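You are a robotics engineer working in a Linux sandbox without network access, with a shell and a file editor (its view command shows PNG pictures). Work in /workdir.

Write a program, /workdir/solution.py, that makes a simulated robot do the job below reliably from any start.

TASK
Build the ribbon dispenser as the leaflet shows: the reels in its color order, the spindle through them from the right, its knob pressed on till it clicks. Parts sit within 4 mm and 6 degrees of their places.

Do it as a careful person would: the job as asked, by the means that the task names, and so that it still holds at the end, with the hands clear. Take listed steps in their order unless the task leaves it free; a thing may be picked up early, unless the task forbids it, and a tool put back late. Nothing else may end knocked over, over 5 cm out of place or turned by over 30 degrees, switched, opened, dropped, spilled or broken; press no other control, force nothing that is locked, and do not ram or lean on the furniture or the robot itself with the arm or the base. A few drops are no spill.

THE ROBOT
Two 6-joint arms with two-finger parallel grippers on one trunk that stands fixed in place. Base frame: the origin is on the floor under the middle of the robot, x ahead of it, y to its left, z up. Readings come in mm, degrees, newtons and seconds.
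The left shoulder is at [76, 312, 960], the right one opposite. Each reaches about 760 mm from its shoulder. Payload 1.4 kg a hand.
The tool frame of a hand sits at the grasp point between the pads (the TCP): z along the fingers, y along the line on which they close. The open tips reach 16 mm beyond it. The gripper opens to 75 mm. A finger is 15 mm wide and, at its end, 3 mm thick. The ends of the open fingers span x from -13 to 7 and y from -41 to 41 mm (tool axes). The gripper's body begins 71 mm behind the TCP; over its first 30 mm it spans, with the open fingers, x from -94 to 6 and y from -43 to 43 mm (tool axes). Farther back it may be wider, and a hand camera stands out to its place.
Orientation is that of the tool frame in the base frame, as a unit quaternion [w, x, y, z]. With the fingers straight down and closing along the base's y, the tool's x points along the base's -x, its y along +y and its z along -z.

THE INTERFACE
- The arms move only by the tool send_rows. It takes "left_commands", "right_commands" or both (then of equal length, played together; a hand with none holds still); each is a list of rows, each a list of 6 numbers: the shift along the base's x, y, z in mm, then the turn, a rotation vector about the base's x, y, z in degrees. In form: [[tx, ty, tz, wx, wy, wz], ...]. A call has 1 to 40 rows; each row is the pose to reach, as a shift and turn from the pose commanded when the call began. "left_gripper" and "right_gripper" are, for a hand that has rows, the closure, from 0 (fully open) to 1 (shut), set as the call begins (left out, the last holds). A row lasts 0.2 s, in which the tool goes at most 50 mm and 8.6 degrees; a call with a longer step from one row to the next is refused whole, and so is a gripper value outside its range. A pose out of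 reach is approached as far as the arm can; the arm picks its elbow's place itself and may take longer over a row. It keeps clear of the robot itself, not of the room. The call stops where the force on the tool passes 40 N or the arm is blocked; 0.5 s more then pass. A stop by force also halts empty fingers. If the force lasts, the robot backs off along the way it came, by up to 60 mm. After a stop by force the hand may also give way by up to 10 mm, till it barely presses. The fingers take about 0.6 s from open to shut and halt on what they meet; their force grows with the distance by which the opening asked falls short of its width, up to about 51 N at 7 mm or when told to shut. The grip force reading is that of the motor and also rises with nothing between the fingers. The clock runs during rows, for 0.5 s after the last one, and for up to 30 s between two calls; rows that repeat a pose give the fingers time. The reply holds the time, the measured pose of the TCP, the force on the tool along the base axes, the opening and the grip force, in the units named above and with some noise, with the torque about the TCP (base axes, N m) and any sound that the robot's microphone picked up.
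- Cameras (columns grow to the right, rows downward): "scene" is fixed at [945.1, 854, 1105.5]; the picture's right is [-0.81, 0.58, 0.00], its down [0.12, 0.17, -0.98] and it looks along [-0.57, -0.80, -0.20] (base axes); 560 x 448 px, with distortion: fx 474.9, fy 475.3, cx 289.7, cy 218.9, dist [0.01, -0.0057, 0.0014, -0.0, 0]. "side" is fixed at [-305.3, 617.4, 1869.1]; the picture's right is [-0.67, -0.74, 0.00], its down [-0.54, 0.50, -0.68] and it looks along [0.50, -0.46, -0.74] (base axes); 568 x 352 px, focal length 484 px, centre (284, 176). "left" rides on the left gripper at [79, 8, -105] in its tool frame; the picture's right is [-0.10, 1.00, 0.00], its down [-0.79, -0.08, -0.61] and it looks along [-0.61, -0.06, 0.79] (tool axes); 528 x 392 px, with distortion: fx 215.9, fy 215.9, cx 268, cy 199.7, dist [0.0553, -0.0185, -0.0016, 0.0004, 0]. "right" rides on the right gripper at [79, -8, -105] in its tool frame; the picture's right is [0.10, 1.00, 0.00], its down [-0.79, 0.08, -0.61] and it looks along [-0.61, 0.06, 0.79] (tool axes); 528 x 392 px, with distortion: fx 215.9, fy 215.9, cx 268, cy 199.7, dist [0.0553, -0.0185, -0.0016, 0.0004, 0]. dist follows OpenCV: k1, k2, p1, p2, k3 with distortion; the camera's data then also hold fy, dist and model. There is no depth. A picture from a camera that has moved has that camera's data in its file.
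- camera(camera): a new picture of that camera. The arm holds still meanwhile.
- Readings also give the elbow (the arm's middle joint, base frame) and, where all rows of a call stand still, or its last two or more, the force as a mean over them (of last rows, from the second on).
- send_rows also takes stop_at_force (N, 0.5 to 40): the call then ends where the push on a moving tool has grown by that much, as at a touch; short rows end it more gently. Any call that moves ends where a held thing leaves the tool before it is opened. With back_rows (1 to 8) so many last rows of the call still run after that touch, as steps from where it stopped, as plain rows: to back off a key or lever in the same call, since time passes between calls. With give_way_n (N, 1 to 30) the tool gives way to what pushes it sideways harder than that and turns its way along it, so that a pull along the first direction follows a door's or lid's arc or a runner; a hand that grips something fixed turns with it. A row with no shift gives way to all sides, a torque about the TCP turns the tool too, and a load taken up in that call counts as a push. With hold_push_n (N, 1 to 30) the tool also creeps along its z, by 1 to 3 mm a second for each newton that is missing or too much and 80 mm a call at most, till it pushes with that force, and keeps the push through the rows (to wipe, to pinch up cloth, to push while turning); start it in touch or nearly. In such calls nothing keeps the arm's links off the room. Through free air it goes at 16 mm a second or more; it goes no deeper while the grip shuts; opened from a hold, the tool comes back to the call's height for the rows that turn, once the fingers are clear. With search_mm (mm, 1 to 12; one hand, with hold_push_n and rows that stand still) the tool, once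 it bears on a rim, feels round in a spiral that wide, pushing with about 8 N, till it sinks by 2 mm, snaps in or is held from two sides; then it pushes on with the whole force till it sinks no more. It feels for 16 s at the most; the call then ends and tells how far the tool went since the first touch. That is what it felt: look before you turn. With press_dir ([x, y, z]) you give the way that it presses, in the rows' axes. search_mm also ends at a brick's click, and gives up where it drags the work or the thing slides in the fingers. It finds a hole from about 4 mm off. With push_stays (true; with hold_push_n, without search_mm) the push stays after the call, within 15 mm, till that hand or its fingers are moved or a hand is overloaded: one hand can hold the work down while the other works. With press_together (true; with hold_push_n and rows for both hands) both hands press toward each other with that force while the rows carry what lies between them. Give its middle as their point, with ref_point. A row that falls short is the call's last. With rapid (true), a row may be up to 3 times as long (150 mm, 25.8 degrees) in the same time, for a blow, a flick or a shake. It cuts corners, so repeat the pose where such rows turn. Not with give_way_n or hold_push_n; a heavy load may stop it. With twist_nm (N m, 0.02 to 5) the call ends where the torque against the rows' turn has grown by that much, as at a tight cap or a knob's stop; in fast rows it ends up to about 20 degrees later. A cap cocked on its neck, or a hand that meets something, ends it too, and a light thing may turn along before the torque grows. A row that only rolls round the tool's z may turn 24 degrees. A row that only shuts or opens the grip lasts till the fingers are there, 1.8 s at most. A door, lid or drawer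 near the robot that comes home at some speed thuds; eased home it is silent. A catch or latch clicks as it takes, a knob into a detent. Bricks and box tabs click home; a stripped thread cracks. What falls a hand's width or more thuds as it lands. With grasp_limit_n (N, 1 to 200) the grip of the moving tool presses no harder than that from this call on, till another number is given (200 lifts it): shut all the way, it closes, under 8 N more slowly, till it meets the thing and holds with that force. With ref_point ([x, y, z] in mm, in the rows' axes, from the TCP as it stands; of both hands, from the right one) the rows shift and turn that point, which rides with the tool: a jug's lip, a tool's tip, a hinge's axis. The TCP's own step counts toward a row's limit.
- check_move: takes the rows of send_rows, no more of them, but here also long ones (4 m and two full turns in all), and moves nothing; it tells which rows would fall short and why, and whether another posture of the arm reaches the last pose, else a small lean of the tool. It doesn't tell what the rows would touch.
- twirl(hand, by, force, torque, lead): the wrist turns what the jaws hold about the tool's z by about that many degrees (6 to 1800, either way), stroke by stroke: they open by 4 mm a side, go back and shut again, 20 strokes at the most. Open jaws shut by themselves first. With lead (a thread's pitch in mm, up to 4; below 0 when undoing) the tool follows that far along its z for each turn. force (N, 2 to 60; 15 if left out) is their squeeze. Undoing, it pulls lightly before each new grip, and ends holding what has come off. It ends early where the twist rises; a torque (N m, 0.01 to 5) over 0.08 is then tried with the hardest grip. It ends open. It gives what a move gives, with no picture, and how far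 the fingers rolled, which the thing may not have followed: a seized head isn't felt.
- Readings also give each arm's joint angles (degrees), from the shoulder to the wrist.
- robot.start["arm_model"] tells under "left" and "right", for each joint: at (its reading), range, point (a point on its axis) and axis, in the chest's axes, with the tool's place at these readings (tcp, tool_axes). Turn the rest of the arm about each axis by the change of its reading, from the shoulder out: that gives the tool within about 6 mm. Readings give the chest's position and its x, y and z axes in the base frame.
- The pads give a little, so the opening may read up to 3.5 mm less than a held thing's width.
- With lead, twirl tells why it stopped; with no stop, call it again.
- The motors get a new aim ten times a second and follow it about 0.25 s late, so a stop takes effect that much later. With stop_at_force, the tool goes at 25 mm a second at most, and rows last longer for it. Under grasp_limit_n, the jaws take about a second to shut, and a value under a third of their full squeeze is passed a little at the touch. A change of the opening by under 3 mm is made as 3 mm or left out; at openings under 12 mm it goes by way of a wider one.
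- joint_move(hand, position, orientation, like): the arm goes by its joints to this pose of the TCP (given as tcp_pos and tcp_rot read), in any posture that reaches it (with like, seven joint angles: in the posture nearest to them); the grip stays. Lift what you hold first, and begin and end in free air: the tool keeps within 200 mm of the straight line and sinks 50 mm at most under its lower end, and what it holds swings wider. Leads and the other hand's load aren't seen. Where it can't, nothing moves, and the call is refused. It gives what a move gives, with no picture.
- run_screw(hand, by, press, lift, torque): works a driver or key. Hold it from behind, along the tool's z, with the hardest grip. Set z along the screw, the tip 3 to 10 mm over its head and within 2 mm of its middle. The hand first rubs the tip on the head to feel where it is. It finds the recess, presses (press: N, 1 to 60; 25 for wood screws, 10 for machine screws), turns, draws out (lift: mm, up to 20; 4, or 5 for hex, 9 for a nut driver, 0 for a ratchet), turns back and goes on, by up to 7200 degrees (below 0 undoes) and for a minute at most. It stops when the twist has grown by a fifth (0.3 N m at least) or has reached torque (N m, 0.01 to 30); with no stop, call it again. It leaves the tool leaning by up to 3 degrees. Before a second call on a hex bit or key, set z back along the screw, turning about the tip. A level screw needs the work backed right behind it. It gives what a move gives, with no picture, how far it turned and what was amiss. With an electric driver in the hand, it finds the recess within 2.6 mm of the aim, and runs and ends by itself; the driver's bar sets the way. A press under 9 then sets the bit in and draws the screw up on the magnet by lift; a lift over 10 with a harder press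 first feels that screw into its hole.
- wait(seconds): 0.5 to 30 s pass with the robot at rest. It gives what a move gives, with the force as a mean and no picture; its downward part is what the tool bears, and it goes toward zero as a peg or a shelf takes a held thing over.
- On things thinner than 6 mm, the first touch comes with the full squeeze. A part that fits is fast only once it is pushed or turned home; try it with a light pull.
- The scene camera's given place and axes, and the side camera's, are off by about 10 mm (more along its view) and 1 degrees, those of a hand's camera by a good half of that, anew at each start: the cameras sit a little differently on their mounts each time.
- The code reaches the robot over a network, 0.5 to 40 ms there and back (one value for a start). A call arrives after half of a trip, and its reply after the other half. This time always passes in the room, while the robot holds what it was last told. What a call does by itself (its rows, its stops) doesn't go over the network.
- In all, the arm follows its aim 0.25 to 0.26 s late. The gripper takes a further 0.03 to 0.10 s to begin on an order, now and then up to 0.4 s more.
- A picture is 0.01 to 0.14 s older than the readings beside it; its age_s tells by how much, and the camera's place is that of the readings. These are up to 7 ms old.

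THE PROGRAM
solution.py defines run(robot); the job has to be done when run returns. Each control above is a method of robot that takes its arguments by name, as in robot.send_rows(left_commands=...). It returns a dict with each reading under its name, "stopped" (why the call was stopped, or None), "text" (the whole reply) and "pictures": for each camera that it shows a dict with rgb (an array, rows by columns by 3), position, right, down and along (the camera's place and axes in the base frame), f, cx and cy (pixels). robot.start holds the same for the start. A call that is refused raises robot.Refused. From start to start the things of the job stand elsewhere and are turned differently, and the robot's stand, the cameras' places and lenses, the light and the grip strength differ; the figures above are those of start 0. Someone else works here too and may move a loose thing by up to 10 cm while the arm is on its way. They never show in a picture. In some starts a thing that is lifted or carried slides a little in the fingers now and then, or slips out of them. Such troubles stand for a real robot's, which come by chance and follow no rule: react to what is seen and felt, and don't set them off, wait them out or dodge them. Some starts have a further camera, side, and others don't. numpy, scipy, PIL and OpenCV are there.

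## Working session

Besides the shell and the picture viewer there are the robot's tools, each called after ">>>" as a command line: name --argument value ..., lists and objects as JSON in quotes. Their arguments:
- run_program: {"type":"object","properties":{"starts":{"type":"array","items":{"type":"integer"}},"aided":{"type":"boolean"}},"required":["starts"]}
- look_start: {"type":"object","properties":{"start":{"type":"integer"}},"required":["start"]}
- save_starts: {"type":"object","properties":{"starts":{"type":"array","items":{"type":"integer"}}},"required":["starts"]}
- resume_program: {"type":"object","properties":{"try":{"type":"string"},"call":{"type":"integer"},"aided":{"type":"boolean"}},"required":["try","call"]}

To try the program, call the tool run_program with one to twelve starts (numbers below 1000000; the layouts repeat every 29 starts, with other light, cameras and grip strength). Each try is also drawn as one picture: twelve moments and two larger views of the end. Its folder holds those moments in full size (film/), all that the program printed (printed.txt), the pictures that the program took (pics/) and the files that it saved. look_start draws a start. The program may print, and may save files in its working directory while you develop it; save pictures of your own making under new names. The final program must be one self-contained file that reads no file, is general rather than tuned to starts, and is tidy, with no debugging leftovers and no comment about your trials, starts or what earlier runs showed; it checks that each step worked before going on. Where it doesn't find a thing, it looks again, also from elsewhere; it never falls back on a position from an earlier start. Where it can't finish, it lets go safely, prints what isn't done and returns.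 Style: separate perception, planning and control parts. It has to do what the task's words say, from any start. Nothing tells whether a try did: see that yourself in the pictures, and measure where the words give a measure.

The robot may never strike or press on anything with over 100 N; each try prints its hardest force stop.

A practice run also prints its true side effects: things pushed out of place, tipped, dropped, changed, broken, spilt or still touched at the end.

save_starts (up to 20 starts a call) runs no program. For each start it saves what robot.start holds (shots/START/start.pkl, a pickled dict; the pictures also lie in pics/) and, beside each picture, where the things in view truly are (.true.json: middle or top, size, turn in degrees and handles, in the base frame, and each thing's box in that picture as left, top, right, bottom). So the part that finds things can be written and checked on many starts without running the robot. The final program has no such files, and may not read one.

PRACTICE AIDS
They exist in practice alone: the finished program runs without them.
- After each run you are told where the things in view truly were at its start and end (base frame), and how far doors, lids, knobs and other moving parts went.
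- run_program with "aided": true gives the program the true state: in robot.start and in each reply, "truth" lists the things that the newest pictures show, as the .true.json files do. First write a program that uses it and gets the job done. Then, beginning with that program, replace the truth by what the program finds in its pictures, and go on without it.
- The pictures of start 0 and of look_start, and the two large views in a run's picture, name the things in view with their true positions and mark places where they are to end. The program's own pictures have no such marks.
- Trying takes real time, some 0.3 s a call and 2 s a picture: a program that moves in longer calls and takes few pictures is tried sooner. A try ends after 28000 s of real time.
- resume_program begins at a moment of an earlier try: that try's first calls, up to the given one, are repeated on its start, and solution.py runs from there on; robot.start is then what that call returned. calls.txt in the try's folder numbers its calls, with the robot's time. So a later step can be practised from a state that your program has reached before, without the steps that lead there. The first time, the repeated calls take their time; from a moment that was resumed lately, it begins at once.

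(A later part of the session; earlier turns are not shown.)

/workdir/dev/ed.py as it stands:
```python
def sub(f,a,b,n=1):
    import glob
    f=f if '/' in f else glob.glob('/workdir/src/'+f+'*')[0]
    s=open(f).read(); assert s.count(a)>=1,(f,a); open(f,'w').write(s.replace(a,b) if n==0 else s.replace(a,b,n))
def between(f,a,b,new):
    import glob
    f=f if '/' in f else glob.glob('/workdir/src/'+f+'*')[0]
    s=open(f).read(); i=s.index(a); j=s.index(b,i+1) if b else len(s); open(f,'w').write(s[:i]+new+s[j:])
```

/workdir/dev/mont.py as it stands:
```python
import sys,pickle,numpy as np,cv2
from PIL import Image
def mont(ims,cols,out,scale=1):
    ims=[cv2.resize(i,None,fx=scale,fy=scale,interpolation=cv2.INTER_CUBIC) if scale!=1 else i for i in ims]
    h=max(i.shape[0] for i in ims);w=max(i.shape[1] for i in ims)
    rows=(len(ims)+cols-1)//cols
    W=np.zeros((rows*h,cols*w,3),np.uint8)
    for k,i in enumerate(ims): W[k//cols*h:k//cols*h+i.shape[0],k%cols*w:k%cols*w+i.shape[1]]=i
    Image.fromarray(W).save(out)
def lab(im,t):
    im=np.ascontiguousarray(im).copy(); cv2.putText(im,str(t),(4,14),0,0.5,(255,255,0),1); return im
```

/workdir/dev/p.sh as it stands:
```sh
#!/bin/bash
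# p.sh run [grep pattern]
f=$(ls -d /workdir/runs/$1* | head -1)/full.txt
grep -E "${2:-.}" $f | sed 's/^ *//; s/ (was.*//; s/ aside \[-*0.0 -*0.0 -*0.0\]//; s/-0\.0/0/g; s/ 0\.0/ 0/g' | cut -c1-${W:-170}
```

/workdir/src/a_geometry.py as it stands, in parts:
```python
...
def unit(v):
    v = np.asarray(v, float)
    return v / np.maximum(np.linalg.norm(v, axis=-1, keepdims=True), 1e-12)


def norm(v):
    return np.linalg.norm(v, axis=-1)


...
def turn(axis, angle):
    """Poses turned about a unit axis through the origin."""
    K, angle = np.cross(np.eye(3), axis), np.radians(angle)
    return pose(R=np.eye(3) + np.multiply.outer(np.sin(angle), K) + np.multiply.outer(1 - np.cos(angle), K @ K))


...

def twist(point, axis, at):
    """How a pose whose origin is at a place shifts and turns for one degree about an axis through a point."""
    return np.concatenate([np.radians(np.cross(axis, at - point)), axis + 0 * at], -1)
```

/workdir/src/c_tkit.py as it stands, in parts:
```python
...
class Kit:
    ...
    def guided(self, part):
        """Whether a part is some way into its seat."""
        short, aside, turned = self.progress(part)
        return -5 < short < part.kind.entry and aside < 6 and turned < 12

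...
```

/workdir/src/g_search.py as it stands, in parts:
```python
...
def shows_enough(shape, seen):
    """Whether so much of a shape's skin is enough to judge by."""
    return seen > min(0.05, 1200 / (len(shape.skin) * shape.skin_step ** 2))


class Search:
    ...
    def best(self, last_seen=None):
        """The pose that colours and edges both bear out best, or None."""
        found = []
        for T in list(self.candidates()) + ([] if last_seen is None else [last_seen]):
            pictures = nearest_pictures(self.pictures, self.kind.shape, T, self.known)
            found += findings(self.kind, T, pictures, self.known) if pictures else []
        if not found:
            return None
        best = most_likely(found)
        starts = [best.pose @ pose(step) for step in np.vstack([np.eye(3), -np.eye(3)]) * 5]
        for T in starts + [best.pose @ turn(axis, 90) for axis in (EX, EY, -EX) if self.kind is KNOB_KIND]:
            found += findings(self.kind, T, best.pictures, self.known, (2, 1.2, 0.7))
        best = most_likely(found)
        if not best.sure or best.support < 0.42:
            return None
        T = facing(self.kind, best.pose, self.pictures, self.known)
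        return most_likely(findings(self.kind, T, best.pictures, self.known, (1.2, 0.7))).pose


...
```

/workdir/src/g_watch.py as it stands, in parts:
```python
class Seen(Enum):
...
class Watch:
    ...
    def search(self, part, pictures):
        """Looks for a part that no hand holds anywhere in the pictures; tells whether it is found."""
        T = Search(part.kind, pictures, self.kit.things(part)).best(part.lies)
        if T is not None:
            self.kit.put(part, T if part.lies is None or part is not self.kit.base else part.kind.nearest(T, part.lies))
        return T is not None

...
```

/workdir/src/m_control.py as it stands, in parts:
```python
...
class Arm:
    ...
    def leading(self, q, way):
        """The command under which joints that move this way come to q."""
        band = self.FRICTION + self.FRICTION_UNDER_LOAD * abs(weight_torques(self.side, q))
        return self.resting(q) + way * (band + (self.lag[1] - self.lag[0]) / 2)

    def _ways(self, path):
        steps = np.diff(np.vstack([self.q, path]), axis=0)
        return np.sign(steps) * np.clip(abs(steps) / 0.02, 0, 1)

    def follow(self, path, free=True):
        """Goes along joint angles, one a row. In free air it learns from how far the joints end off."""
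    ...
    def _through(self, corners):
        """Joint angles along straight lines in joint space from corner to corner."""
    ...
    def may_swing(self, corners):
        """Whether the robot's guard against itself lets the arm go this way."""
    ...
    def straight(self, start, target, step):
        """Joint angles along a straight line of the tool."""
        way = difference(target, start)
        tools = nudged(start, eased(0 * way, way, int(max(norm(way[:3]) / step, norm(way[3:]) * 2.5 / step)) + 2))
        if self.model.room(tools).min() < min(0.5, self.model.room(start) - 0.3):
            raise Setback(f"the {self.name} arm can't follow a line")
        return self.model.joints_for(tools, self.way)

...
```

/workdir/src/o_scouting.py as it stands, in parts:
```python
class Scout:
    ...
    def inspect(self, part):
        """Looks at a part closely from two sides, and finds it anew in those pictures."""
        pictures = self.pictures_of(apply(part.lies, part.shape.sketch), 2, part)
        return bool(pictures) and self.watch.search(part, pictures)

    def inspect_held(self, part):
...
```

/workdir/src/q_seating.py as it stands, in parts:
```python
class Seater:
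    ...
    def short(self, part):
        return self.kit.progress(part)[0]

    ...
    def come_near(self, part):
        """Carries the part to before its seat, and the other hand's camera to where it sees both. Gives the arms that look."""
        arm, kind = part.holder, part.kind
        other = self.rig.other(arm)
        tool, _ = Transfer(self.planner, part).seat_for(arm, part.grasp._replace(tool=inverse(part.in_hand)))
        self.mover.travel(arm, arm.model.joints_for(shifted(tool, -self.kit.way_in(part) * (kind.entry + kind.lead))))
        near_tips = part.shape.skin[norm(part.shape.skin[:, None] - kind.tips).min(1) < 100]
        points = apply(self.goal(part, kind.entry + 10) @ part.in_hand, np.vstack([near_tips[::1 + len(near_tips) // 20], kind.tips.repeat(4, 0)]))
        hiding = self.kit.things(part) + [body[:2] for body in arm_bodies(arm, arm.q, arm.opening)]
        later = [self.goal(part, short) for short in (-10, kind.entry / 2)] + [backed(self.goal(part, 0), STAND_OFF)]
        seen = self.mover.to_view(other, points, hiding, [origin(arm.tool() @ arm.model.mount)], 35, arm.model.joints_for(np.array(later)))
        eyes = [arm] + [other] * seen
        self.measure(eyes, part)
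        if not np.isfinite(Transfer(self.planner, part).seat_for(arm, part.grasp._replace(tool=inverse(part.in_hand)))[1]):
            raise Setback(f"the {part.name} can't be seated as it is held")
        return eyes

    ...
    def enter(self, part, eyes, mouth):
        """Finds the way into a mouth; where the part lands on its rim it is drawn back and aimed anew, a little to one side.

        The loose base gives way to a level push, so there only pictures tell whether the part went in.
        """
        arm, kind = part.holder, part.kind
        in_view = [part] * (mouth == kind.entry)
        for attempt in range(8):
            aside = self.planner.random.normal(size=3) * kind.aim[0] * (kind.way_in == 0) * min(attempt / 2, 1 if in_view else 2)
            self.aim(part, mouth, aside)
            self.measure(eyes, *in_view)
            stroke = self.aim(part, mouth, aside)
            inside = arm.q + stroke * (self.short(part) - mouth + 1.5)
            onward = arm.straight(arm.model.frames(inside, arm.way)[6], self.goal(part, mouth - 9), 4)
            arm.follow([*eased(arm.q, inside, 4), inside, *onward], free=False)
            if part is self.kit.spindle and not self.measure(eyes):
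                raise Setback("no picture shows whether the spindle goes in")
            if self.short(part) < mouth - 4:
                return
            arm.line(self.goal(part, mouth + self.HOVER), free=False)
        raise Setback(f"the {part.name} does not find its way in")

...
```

```bash
cd /workdir; python3 - <<'E'
import sys; sys.path.insert(0,'dev')
from ed import *
between('m_',"    def may_swing(","    def straight(",'''    def may_swing(self, corners):
        """Whether the robot's guard lets the arm go this way past its other arm."""
        path = self._through(corners)
        rows = self.rows(self.leading(path, self._ways(path))[::-1][::len(path) // 40 + 1][::-1])
        for before, row in zip(rows, rows[1:]):
            row[3:] = min(row[3:], row[3:] - 360 * unit(row[3:]), key=lambda turned: norm(turned - before[3:]))
        try:
            return "other arm" not in self.rig.robot.check_move(**{self.name + "_commands": rows.tolist()})["text"]
        except self.rig.robot.Refused:
            return True

''')
E
dev/p.sh 033_start17 | grep -v "fall short" | sed -n '/saved 6/,$p' | head -60; echo;  dev/p.sh 033_start6 | grep -v "fall short" | sed -n '/saved 6/,$p' | head -32
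```

```text
== saved 6 call 389 t 758 real 600
[389] PLAN spindle: right w24 yaw-180 tilt2 direct cost 0  0.1s
[397] grasped, opening 22.7
[398] line -> tips [-147.7 -0.5 -10.1] turn [-0.1 0 0] F [-0.1 0.1 -1.0]
[402] base hidden
[402] measured tips [-0.9 -207.8 -3.1] turn [-0.3 0 -0.2] base [0.0 0 0]
[407] aimed in 5, J1, hover 5.0 tips [-0.3 -187.5 -0.8] turn [0.0 0 0.2]
[408] base hidden
[408] measured tips [0.9 -191.6 -1.0] turn [0 0 0.3] base [0.0 0 0]
[409] aimed in 1, J1, hover 6.0 tips [0.0 -187.5 -0.2] turn [0.1 0 0.1]
[410] line -> tips [-0.1 -178.0 -0.5] turn [0.2 0 0.2] F [2.7 -0.6 -0.7]
[411] base hidden
[411] measured tips [0 -178.2 -0.8] turn [0.2 0 0.2] base [0.0 0 0]
spindle: no picture shows whether the spindle goes in
[412] line -> tips [-1.3 -204.4 -3.0] turn [0.1 0 0] F [-1.2 1.4 -1.0]
[412] PLAN spindle: right w24 yaw0 tilt30 direct cost 0.1  0.1s
[415] base hidden
[415] measured tips [-5.0 -205.3 -4.2] turn [0 0 0.2] base [0.0 0 0]
[418] aimed in 3, J1, hover 5.0 tips [0.3 -187.5 -0.5] turn [0.2 0 0.1]
[419] base hidden
[419] measured tips [1.4 -191.4 -0.9] turn [0.2 0 0.3] base [0.0 0 0]
[420] aimed in 1, J1, hover 6.0 tips [0.3 -187.5 -0.1] turn [0.4 0 0.1]
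[421] line -> tips [0.2 -179.4 -0.3] turn [0 0 0.1] F [3.4 -1.1 -0.6]
[422] base hidden
[422] measured tips [0.4 -180.3 -0.5] turn [-0.1 0 0] base [0.0 0 0]
spindle: no picture shows whether the spindle goes in
[423] line -> tips [-0.1 -201.3 -0.4] turn [0 0 -0.1] F [-1.8 1.2 -1.1]
[423] PLAN spindle: right w24 yaw0 tilt29 direct cost 0.3  0.1s
[429] measured tips [-2.0 -205.6 0] turn [0.0 0 0.5] base [-0.3 0 0]
[432] aimed in 3, J1, hover 4.3 tips [-0.5 -187.5 0] turn [-0.4 0 0.2]
[434] measured tips [0.2 -192.8 0.7] turn [-0.2 0 0.1] base [0 0 0]
[436] aimed in 2, J1, hover 4.1 tips [-0.3 -187.5 -0.2] turn [-0.3 0 0.1]
[437] line -> tips [-0.1 -178.5 -0.1] turn [0 0 0.2] F [1.5 -0.2 -1.1]
[439] measured tips [-0.6 -177.0 0.1] turn [0 0 0.3] base [-0.2 0.1 0.1]
[440] line -> tips [0.4 -28.4 -0.1] turn [0.3 0 0.2] F [1.2 -0.6 -1.7]
[443] aimed in 4, J1, hover 4.9 tips [-1.5 -23.5 0.6] turn [0.4 0 -0.1]
[445] measured tips [1.1 -28.7 0.8] turn [0.5 0 -0.1] base [0.2 0 0.1]
[446] aimed in 1, J1, hover 3.0 tips [-0.6 -23.5 0.2] turn [0.3 0 -0.1]
[447] line -> tips [-0.8 -13.0 -0.1] turn [0.1 0 0.4] F [-1.0 -0.9 -1.5]
[449] measured tips [-1.2 -13.7 0] turn [0.1 0 0.5] base [0.2 -0.1 -0.1]
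[450] line -> tips [-0.7 1.3 -0.4] turn [0 0 0.2] F [0.1 -0.3 0.2]
[455] spindle hidden
spindle: the spindle is not seen in its seat
[466] PLAN spindle: right w24 yaw-2 tilt30 direct cost 0.9  0.1s
spindle: no clear way is found for the right arm
[479] PLAN spindle: right w24 yaw-2 tilt30 direct cost 0.9  0.1s
spindle: no clear way is found for the right arm
[492] PLAN spindle: right w24 yaw-2 tilt30 direct cost 0.9  0.1s
spindle: no clear way is found for the right arm
[505] PLAN spindle: right w24 yaw-2 tilt30 direct cost 0.9  0.1s
spindle: no clear way is found for the right arm
[518] PLAN spindle: right w24 yaw-2 tilt30 direct cost 0.9  0.1s
spindle: no clear way is found for the right arm
GIVEUP the spindle is not fitted
calls 533 pictures 115 real 702

== saved 6 call 365 t 668 real 550
[365] PLAN spindle: right w24 yaw-0 tilt7 direct cost 0.1  0.1s
[372] grasped, opening 22.4
[373] line -> tips [-145.1 0.2 -8.3] turn [-0.1 0 0.1] F [0.5 0.2 -1.5]
[377] base hidden
[377] measured tips [0.3 -206.4 -2.3] turn [-0.3 0 -0.1] base [0.0 0 0]
[380] aimed in 3, J1, hover 4.4 tips [-0.5 -187.5 -0.4] turn [0.1 0 0.4]
[381] base hidden
[381] measured tips [0.3 -192.2 -0.3] turn [0.1 0 0.4] base [0.0 0 0]
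[381] aimed in 0, J1, hover 4.7 tips [-0.5 -187.5 -0.3] turn [0.1 0 0.4]
[382] line -> tips [-0.1 -177.5 -0.7] turn [0.4 0 -0.2] F [2.0 -0.6 -2.0]
[383] base hidden
[383] measured tips [-0.2 -177.1 -0.7] turn [0.4 0 -0.2] base [0.0 0 0]
spindle: no picture shows whether the spindle goes in
[384] line -> tips [-2.1 -201.6 -1.5] turn [0.5 0 0] F [2.1 -1.3 -0.5]
[384] PLAN spindle: right w24 yaw1 tilt30 direct cost 0  0.1s
[390] measured tips [1.1 -205.0 -0.9] turn [-0.2 0 -0.4] base [-0.1 0.1 0]
[391] aimed in 1, J1, hover 5.7 tips [-0.6 -187.5 -0.5] turn [0.1 0 -0.1]
[393] measured tips [0.9 -194.4 -0.7] turn [0.1 0 -0.3] base [0.2 -0.1 0]
[394] aimed in 1, J1, hover 5.4 tips [-0.1 -187.5 -0.8] turn [0.1 0 -0.1]
[395] line -> tips [0 -179.0 -0.9] turn [-0.1 0 0] F [1.1 0.1 -2.6]
[397] measured tips [-0.1 -179.0 -0.9] turn [-0.2 0 0.1] base [0 0.2 0]
[398] line -> tips [-0.3 -28.4 -0.1] turn [0.1 0 0.2] F [-0.7 -0.5 -2.1]
[399] aimed in 2, J1, hover 5.2 tips [-2.4 -23.5 -0.2] turn [0.1 0 0]
[401] measured tips [0.7 -28.9 0.2] turn [0.1 0 -0.1] base [-0.2 -0.2 0.1]
[402] aimed in 1, J1, hover 3.7 tips [-0.3 -23.5 0.1] turn [0.1 0 -0.2]
[403] line -> tips [0.8 -15.6 -0.2] turn [0.0 0 -0.3] F [0.2 -0.8 -2.5]
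[405] measured tips [0.2 -16.0 0.2] turn [0.1 0 -0.3] base [0.2 0.7 0]
[406] line -> tips [1.0 0.6 -0.9] turn [-0.1 0 -0.1] F [-0.9 0.4 -1.7]
[411] spindle hidden
spindle: the spindle is not seen in its seat
[422] spindle moved [-1.7 -0.9 -1.9 5.9 -0.1 -0.4]
```

```bash
cd /workdir; dev/p.sh 033_start24 | grep -v "fall short" | head -90
```

```text
[40] base at [40.4 0.2 0]
[40] top rail NOT SURE
[40] right post at [89.8 199.8 48.0]
[40] left post at [89.7 280.0 48.0]
[40] red reel at [-33.0 -170.9 11.0]
[40] yellow reel at [-91.2 365.1 11.0]
[40] blue reel at [-32.1 -371.9 11.0]
[40] pink reel at [-139.1 201.1 11.0]
[40] green reel at [-5.1 249.9 11.0]
[40] spindle at [-106.6 -99.9 16.0]
[40] knob at [-128.0 -263.8 10.0]
== saved survey call 40 t 79 real 154
[40] PLAN right post: left w12 yaw-0 tilt50 mat to right w12 at [-60.0 160.0 48.0] cost 4.1  0.4s
[49] grasped, opening 11.4
[59] PLAN right post: right w12 yaw20 tilt50 direct cost 0  0.1s
[67] right post moved [2.8 1.4 0 0 0 -0.1]
[70] grasped, opening 11.4
[78] measured tips [-3.1 0.2 38.1 -3.1 0.4 37.7] turn [-0.5 0.8 0.4] base [-0.6 -0.1 0.1]
[80] aimed in 2, J2, hover 3.9 tips [-0.3 0 16.0 -0.3 0.1 16.0] turn [-0.3 0 0.2]
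[82] right post held moved [-0.6 1.6 0.1 0 -0.4 3.8]
[82] measured tips [0.7 0 19.8 0.6 1.8 19.9] turn [-0.4 -0.2 4.0] base [0.1 0.2 -0.1]
[93] aimed in 11, J2, hover 5.7 tips [0.6 0.4 15.9 0.6 0.1 16.1] turn [0.9 -0.2 -0.7]
[94] line -> tips [1.0 -0.7 14.6 1.0 -0.8 14.7] turn [-0.5 -0.2 0] F [-1.9 0.5 5.1]
[95] line -> tips [-1.9 0.3 16.8 -1.9 0.4 16.6] turn [0.0 0.5 0.2] F [2.4 0.5 -1.3]
[100] aimed in 5, J2, hover 4.3 tips [-0.3 0.1 15.9 -0.3 0.2 16.1] turn [0.2 -0.3 0.2] aside [0.0 0.1 0]
[102] measured tips [1.4 1.4 20.4 1.4 1.4 20.6] turn [0.0 -0.3 0] base [0.1 0 0]
[104] aimed in 2, J2, hover 4.6 tips [0.0 0.1 15.9 0 0.2 16.1] turn [-0.3 -0.3 0.3] aside [0.0 0.1 0]
[105] line -> tips [6.5 1.6 15.0 6.5 1.7 15.7] turn [0.1 -1.5 0.1] F [0.3 0.5 0.5]
[106] line -> tips [-0.7 0.6 21.1 -0.7 0.5 21.1] turn [0.3 0 -0.2] F [0.5 0.5 -0.7]
[112] aimed in 6, J2, hover 5.4 tips [-0.6 0 15.9 -0.6 0.1 16.1] turn [0.0 -0.4 0.1] aside [-0.3 0.3 0]
[114] measured tips [1.0 -0.2 20.8 1.0 -0.1 20.8] turn [0.1 0 0.1] base [0.2 0 -0.1]
[115] aimed in 1, J2, hover 4.9 tips [-0.4 0.5 16.0 -0.4 0.3 16.0] turn [0.4 0 -0.3] aside [-0.3 0.3 0]
[116] line -> tips [6.1 0.8 14.6 6.1 0.8 15.2] turn [0.1 -1.3 -0.1] F [1.3 0.5 0.8]
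[117] line -> tips [0.2 0.1 21.6 0.2 0.1 21.7] turn [0.1 -0.1 0.1] F [0.9 -0.1 -0.4]
[118] aimed in 1, J2, hover 6.3 tips [0.9 0.1 15.8 0.9 0.1 16.2] turn [0.1 -0.7 0.1] aside [0.8 0 0]
[120] measured tips [3.3 0.2 22.5 3.3 0.2 22.9] turn [0.3 -1.0 0] base [-0.2 0 0]
[130] aimed in 10, J2, hover 4.7 tips [0.1 0 15.9 0.1 -0.1 16.1] turn [0.3 -0.6 -0.1] aside [0.8 0 0]
[131] line -> tips [6.1 0.6 15.2 6.1 0.6 15.8] turn [0.2 -1.4 0.1] F [0.9 -0.6 0.4]
[132] line -> tips [0.3 -0.3 22.6 0.3 -0.3 22.6] turn [0.0 -0.1 0] F [-1.9 -0.5 -0.8]
[133] aimed in 1, J2, hover 5.7 tips [-0.2 0.6 15.9 -0.2 0.4 16.1] turn [0.5 -0.4 -0.4] aside [-0.1 0.7 0]
[135] measured tips [1.5 0.7 21.9 1.5 0.4 22.1] turn [0.4 -0.3 -0.8] base [0.2 0 0]
[143] aimed in 8, J2, hover 5.6 tips [-0.1 1.0 15.9 -0.1 0.5 16.1] turn [0.7 -0.3 -1.2] aside [-0.1 0.7 0]
[144] line -> tips [0.8 0.4 14.4 0.8 0.4 14.5] turn [0.1 -0.2 0] F [0.5 1.1 3.2]
[145] line -> tips [0.2 0.3 21.4 0.2 0.4 21.4] turn [-0.1 -0.1 0.2] F [2.1 0.1 -0.9]
[148] aimed in 3, J2, hover 6.1 tips [-0.4 0.8 15.9 -0.4 0.8 16.1] turn [0.2 -0.4 0] aside [-0.5 0.7 0]
[150] measured tips [1.7 1.7 20.8 1.7 1.7 21.0] turn [0.3 -0.5 0.1] base [0 0 0]
[159] aimed in 9, J2, hover 4.7 tips [-0.7 0.4 15.9 -0.7 0.5 16.1] turn [0.0 -0.2 0.2] aside [-0.5 0.7 0]
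[160] line -> tips [1.1 0.8 13.6 1.1 0.8 13.7] turn [0.1 -0.3 0] F [1.2 0.2 1.7]
[161] line -> tips [-0.6 0.3 21.3 -0.6 0.3 21.3] turn [0 -0.1 0.1] F [-0.4 -0.5 0.2]
[171] aimed in 10, J2, hover 6.2 tips [0.5 -1.4 15.9 0.5 -1.0 16.1] turn [-0.7 -0.7 0.8] aside [-0.1 -0.7 0]
[173] measured tips [2.1 -0.8 22.8 2.1 -0.4 23.0] turn [-0.7 -0.5 0.9] base [0.0 -0.1 0]
[176] aimed in 3, J2, hover 4.1 tips [-0.4 -1.1 16.0 -0.4 -0.7 16.0] turn [-0.7 -0.1 0.9] aside [-0.1 -0.7 0]
[177] line -> tips [6.7 0.6 14.6 6.7 0.6 15.3] turn [0.0 -1.3 0.1] F [1.9 0.8 1.3]
[178] line -> tips [1.3 0.7 23.4 1.3 0.7 23.5] turn [0.2 -0.2 0] F [1.2 -0.6 -0.8]
[179] aimed in 1, J2, hover 3.9 tips [-0.1 0.3 16.0 -0.1 0.3 16.0] turn [0.1 -0.1 0] aside [0 0.6 0]
[181] measured tips [1.3 0.7 20.1 1.3 0.6 20.1] turn [0.1 0.1 -0.1] base [0 0.1 0]
[181] aimed in 0, J2, hover 4.1 tips [-0.1 0.4 16.0 -0.1 0.4 16.0] turn [0.1 0.1 -0.1] aside [0 0.6 0]
[182] line -> tips [6.9 1.2 15.0 6.9 1.3 15.7] turn [0.2 -1.6 0.1] F [0.4 0.6 0.2]
[183] line -> tips [1.2 1.0 23.0 1.2 1.0 23.1] turn [0.1 -0.3 0] F [2.6 0.5 -1.5]
right post: the right post does not find its way in
[186] PLAN right post: right w12 yaw-3 tilt51 direct cost 0  0s
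[194] measured tips [0.1 0.1 41.2 0.1 -0.1 41.4] turn [0 -0.5 -0.4] base [0.1 -0.1 0]
[202] aimed in 8, J2, hover 5.1 tips [0.0 0.4 16.0 0 0.3 16.0] turn [0.1 -0.2 -0.3]
[204] measured tips [2.0 1.4 20.4 2.0 1.2 20.5] turn [0.3 -0.3 -0.3] base [-0.1 0.1 -0.1]
[214] aimed in 10, J2, hover 4.7 tips [-0.2 0.5 16.0 -0.2 0.5 16.0] turn [0.1 -0.1 0]
[215] line -> tips [1.8 0.9 14.2 1.8 1.0 14.3] turn [0.0 -0.3 0.2] F [-1.7 -0.5 3.3]
[216] line -> tips [1.8 -0.1 24.0 1.8 -0.1 24.1] turn [0 -0.3 0.1] F [2.8 0.5 -0.6]
[217] aimed in 1, J2, hover 2.6 tips [0 0.1 16.0 0 0.1 16.0] turn [0.1 0.1 -0.1] aside [0.2 0.1 0]
[219] measured tips [0.1 0.8 18.5 0.1 0.7 18.4] turn [0.1 0.4 -0.3] base [0.1 0 0]
[221] aimed in 2, J2, hover 5.5 tips [0.1 -0.2 16.0 0.1 -0.2 16.0] turn [-0.2 0 -0.1] aside [0.2 0.1 0]
[222] line -> tips [1.3 1.0 14.1 1.3 1.1 14.2] turn [0.0 -0.1 0.2] F [-1.9 0.9 3.7]
[223] line -> tips [2.9 1.0 25.9 2.9 1.0 26.2] turn [0 -0.5 0.1] F [1.3 0.3 -0.1]
[231] aimed in 8, J2, hover 5.5 tips [0.4 0.3 16.0 0.4 0.5 16.0] turn [-0.4 -0.2 0.4] aside [0.1 0.3 0]
[233] measured tips [2.6 -0.3 21.8 2.6 -0.2 21.9] turn [-0.3 -0.3 0] base [-0.1 0 0]
[243] aimed in 10, J2, hover 5.7 tips [0.6 0.9 15.9 0.6 0.6 16.1] turn [0.6 -0.2 -0.7] aside [0.1 0.3 0]
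[244] line -> tips [1.6 0.9 14.2 1.6 1.0 14.3] turn [0.0 -0.2 0.3] F [-1.6 0.9 3.3]
[245] line -> tips [0.5 1.1 22.7 0.5 1.2 22.9] turn [0.2 -0.2 0.1] F [-1.4 -1.2 -1.4]
[249] aimed in 4, J2, hover 5.0 tips [0.3 0.2 15.9 0.3 0.4 16.1] turn [-0.2 -0.4 0.5] aside [-0.1 0.3 0]
[251] measured tips [1.5 0.5 20.2 1.5 0.7 20.3] turn [-0.2 -0.2 0.3] base [0.2 0 0.1]
[251] aimed in 0, J2, hover 4.2 tips [0.1 0.3 16.0 0.1 0.4 16.0] turn [-0.2 -0.2 0.3] aside [-0.1 0.3 0]
[252] line -> tips [1.1 1.0 13.0 1.1 1.0 13.1] turn [0.1 -0.2 0.1] F [-5.2 -0.8 5.2]
[253] line -> tips [0.3 0.6 21.9 0.3 0.6 21.9] turn [0.0 -0.1 0.1] F [1.3 0.1 -1.4]
[255] aimed in 2, J2, hover 6.0 tips [0.4 -0.5 15.9 0.4 -0.2 16.1] turn [-0.5 -0.5 0.6] aside [0.3 -0.3 0]
[257] measured tips [2.4 -0.3 22.3 2.4 -0.1 22.5] turn [-0.4 -0.5 0.4] base [0 0 0]
[257] aimed in 0, J2, hover 6.4 tips [0.2 -0.6 15.9 0.2 -0.5 16.1] turn [-0.4 -0.5 0.4] aside [0.3 -0.3 0]
[258] line -> tips [1.9 -0.3 14.7 1.9 -0.2 14.9] turn [-0.2 -0.3 0.3] F [-1.6 0.6 4.6]
[259] line -> tips [0.3 -0.1 22.4 0.3 -0.2 22.5] turn [0.1 -0.1 -0.2] F [-0.3 -0.1 -0.5]
[262] aimed in 3, J2, hover 6.6 tips [1.2 -0.1 15.8 1.2 -0.1 16.2] turn [0.1 -0.8 -0.2] aside [1.0 -0.2 0]
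[264] measured tips [3.1 0.7 22.5 3.1 0.5 22.8] turn [0.1 -0.7 -0.5] base [0.0 0 0]
[266] aimed in 2, J2, hover 5.0 tips [0.9 0.1 15.9 0.9 -0.1 16.1] turn [-0.1 -0.6 -0.4] aside [1.0 -0.2 0]
```

```bash
cd /workdir; dev/p.sh 033_start24 | grep -v "fall short" | sed -n '91,118p'; AT='[0,0,-20]' S=300 C=4 python3 dev/see.py 033_start24 right,base 60 77 78 81 82 113 114 203 204
```

```text
[267] line -> tips [1.0 0.1 13.9 1.0 0.2 14.0] turn [-0.1 -0.3 0.1] F [-4.7 -0.2 3.5]
[268] line -> tips [0.3 -0.5 22.6 0.3 -0.4 22.6] turn [0.0 -0.1 0.2] F [1.0 0.5 1.1]
[269] aimed in 1, J2, hover 3.0 tips [-0.9 0.1 16.0 -0.9 0.1 16.0] turn [0.3 0.1 0] aside [-0.8 0.1 0]
[271] measured tips [0.0 0.6 19.0 0 0.4 19.0] turn [0.2 0.2 -0.3] base [0.0 0.1 0]
[271] aimed in 0, J2, hover 3.0 tips [-1.0 0.4 16.0 -1.0 0.3 16.0] turn [0.2 0.2 -0.3] aside [-0.8 0.1 0]
[272] line -> tips [0.2 0.6 7.1 0.2 0.7 7.1] turn [0.0 0.1 0.2] F [1.0 -0.1 -1.0]
[273] line -> tips [0.7 1.0 0.1 0.7 1.0 0.2] turn [0.1 -0.2 0.1] F [-3.1 -0.2 -0.9]
[278] SEATED right post tips [0.2 0.4 0.3 0.2 0.2 0.2] turn [0.2 0.1 -0.2] base [0.3 0.2 0]
== saved 0 call 278 t 457 real 416
[278] PLAN left post: left w12 yaw-1 tilt60 direct cost 1.6  0.1s
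[287] grasped, opening 11.0
[297] measured tips [-1.7 1.9 36.8 -1.7 1.9 36.6] turn [0.3 0.4 0] base [-0.1 -0.3 0.1]
[302] aimed in 5, J2, hover 5.8 tips [0 -0.2 16.0 0 0.1 16.0] turn [-1.0 0.1 0.7]
[304] measured tips [0.5 -2.0 21.2 0.5 -1.6 21.1] turn [-0.9 0.3 0.7] base [-0.2 -0.1 -0.1]
[311] aimed in 7, J2, hover 5.6 tips [-0.2 -0.1 16.0 -0.2 0 16.0] turn [-0.4 0.1 0.3]
[312] line -> tips [0.3 -0.2 5.5 0.3 -0.2 5.5] turn [0 -0.1 0] F [-0.9 0.5 -1.5]
[313] line -> tips [0.1 -0.5 -0.2 0.1 -0.5 -0.2] turn [-0.1 0 0.1] F [-4.9 4.1 0.5]
[318] SEATED left post tips [0.2 0.2 0.2 0.2 0.3 0.2] turn [0.1 0 0.3] base [0.3 -0.4 0.2]
== saved 1 call 318 t 522 real 460
[318] PLAN red reel: right w56 yaw20 tilt0 air to left w22 at [-100.0 225.4 103.6] cost 4.6  1.1s
red reel: no clear way is found for the right arm
[333] PLAN red reel: right w56 yaw20 tilt0 air to left w22 at [-100.0 74.6 150.5] cost 4.3  0.9s
red reel: no clear way is found for the right arm
[345] PLAN red reel: right w56 yaw20 tilt0 air to left w22 at [-86.6 119.1 112.7] cost 4.2  0.9s
red reel: no clear way is found for the right arm
[355] PLAN red reel: right w56 yaw20 tilt0 air to left w22 at [-100.0 193.0 96.5] cost 4.2  0.9s
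red reel: no clear way is found for the right arm
[365] PLAN red reel: right w56 yaw20 tilt0 air to left w22 at [-100.0 176.8 115.0] cost 4.1  0.9s
```

View /workdir/view/a.png

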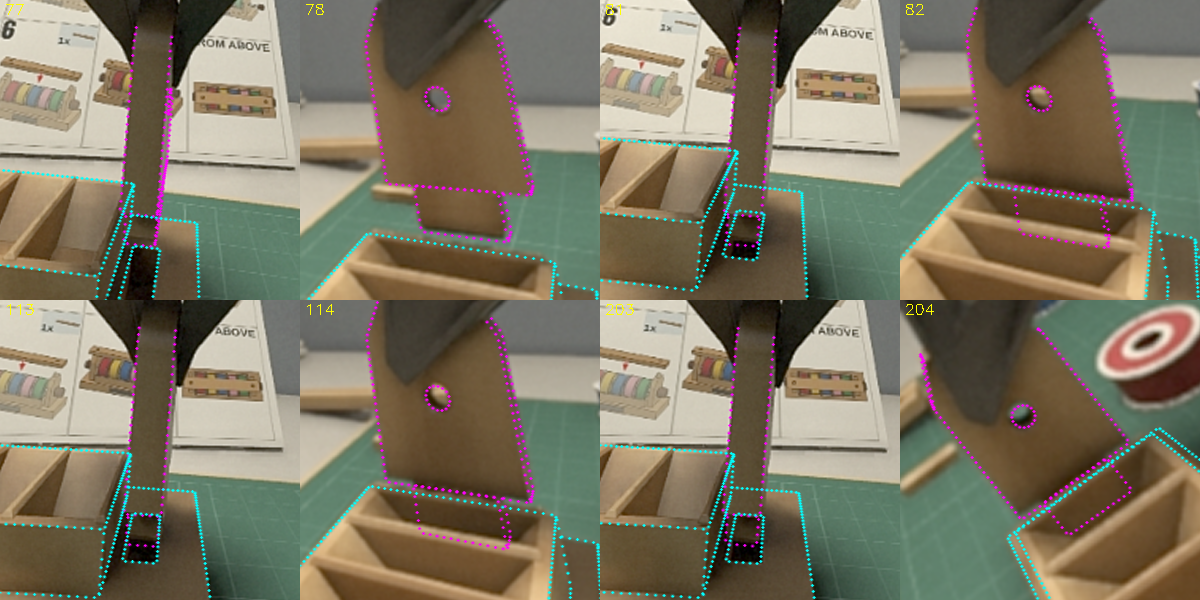

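```bash
cd /workdir; cat > dev/ent.py <<'E'
import re,glob,sys
import numpy as np
name=sys.argv[1]; mouth=float(sys.argv[2]); ax=int(sys.argv[3])
for f in sorted(sum((glob.glob(f'/workdir/runs/{r}*/full.txt') for r in sys.argv[4:]),[])):
    cur=None; out=[]; last=None
    for l in open(f):
        m=re.search(r'PLAN ([a-z ]+):',l)
        if m:
            if m.group(1)!=cur and name in m.group(1): out.append('|')
            cur=m.group(1)
        if not cur or name not in cur: continue
        if 'aimed in' in l: last=np.array(re.search(r'tips \[([^\]]*)\]',l).group(1).split(),float).reshape(-1,3).mean(0); J=re.search(r'J\d',l).group()
        elif 'measured' in l: last=None
        elif 'line ->' in l and last is not None:
            t=np.array(re.search(r'tips \[([^\]]*)\]',l).group(1).split(),float).reshape(-1,3).mean(0); lat=np.delete(last,ax)
            out.append('%s(%.1f %.1f)%s'%(J,*lat,'+' if abs(t[ax])<abs(last[ax])-4 else 'x')); last=None
    print(f.split('/')[-2][1:],' '.join(out).replace('J2','').replace('-0.0','0').replace('0.0','0'))
E
python3 dev/ent.py post 16 2 031 033
```

```text
31_start0 | (0.1 -0.1)+ | (0.2 0)+
31_start13 | (-0.1 0.2)+ | (0.3 0.1)x (0.2 0.2)+
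31_start17 | (0.3 0.1)+ | (-0.2 -0.2)+
31_start23 | (-0.2 0.2)+ | (0.3 0.1)+
31_start8 | (-0.1 0.2)+ | (-0.1 -0.2)+
31_start9 | (0.1 0.1)+ | (-0.4 0.1)+
33_start13 | (0.4 0)+ | (-0.2 0.1)+
33_start15 | (-0.1 -0.2)+ | (0.2 -0.1)+
33_start17 | (-0.1 0.1)+ | (-0.1 -0.2)+
33_start23 | (0.4 -0.2)+ | (-0.3 -0.1)+
33_start24 | (0.6 0.2)x (0 0.2)x (-0.4 0.4)x (0.1 -0.1)x (-0.1 0.8)x (-0.7 0.5)x (-0.4 -0.9)x (-0.1 0.4)x (-0.2 0.5)x (0.1 -0.2)x (0.6 0.8)x (0.1 0.3)x (0.2 -0.6)x (0.9 0)x (-1.0 0.3)+ | (-0.2 -0.1)+
33_start6 | (-0.3 -0.2)+ | (0.1 0.2)+
33_start8 | (-0.1 0)+ | (0.2 -0.2)x (0.5 0.1)+
33_start9 | (0 0.2)+ | (-0.2 -0.2)+
```

```bash
cd /workdir; python3 - <<'E'
import sys; sys.path.insert(0,'dev')
from ed import *
sub('g_search',"return seen > min(0.05, 1200","return seen > min(0.035, 1200")
sub('g_search',"if not best.sure or best.support < 0.42:","if not best.sure or best.support < 0.42 or best.seen < 0.05:")
sub('q_',"""        for attempt in range(8):
            aside = self.planner.random.normal(size=3) * kind.aim[0] * (kind.way_in == 0) * min(attempt / 2, 1 if in_view else 2)
""","""        for aside in spiral(kind.way_in, 1.2 * np.array(kind.aim[0]), 10):
""")
sub('q_',"""        arm, kind = part.holder, part.kind
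        in_view = [part] * (mouth == kind.entry)
        for aside in spiral(kind.way_in, 1.2 * np.array(kind.aim[0]), 10):
""","""        arm, kind = part.holder, part.kind
        in_view = [part] * (mouth == kind.entry)
        for aside in [np.zeros(3), *spiral(kind.way_in, 9) * kind.aim[0] * 1.2]:
""")
sub('a_',"def twist(",'''def spiral(axis, count):
    """Points spread evenly over the plane across an axis, from its middle outward; the second lies 1 from the first."""
    steps = np.arange(count)
    return np.sqrt(steps)[:, None] * (turn(axis, 137.5 * steps)[:, :3, :3] @ np.roll(axis, 1))


def twist(''')
sub('o_',"""        return bool(pictures) and self.watch.search(part, pictures)
""","""        if pictures and part is not self.kit.base and self.kit.guided(part) and self.watch.follow(part, pictures) is Seen.THERE:
            return True
        return bool(pictures) and self.watch.search(part, pictures)
""")
E
python3 - <<'E'
import sys; sys.path.insert(0,'/workdir/dev')
from lib import *
print(spiral(-EZ,9)*POST_KIND.aim[0]*1.2, spiral(EY,4))
E
cat > dev/st.sh <<'E'
#!/bin/bash
# setbacks and oddities of a batch
for d in /workdir/runs/$1_*; do echo "== $(basename $d)"; grep -E "^[a-zA-Z]|NOT|hidden|stopped|fall short|out of reach|heard" $d/full.txt | grep -v "heard: snap" | sed 's/^ *//; s/ would fall short.*(row [0-9]*:/ REFUSED/; s/; short by.*//' | cut -c1-${W:-110} | uniq -f1 | tr '\n' ';' | cut -c1-${M:-1500}; echo; done
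E
chmod +x dev/st.sh
```

```text
[[-0.    0.    0.  ]
 [ 0.4   0.32  0.  ]
 [-0.07 -0.68  0.  ]
 [-0.57  0.66  0.  ]
 [ 1.06 -0.17  0.  ]
 [-1.02 -0.58  0.  ]
 [ 0.34  1.14  0.  ]
 [ 0.66 -1.13  0.  ]
 [-1.44  0.46  0.  ]] [[ 0.    0.    0.  ]
 [ 0.68  0.   -0.74]
 [-1.41  0.    0.12]
 [ 1.37  0.    1.05]]
```

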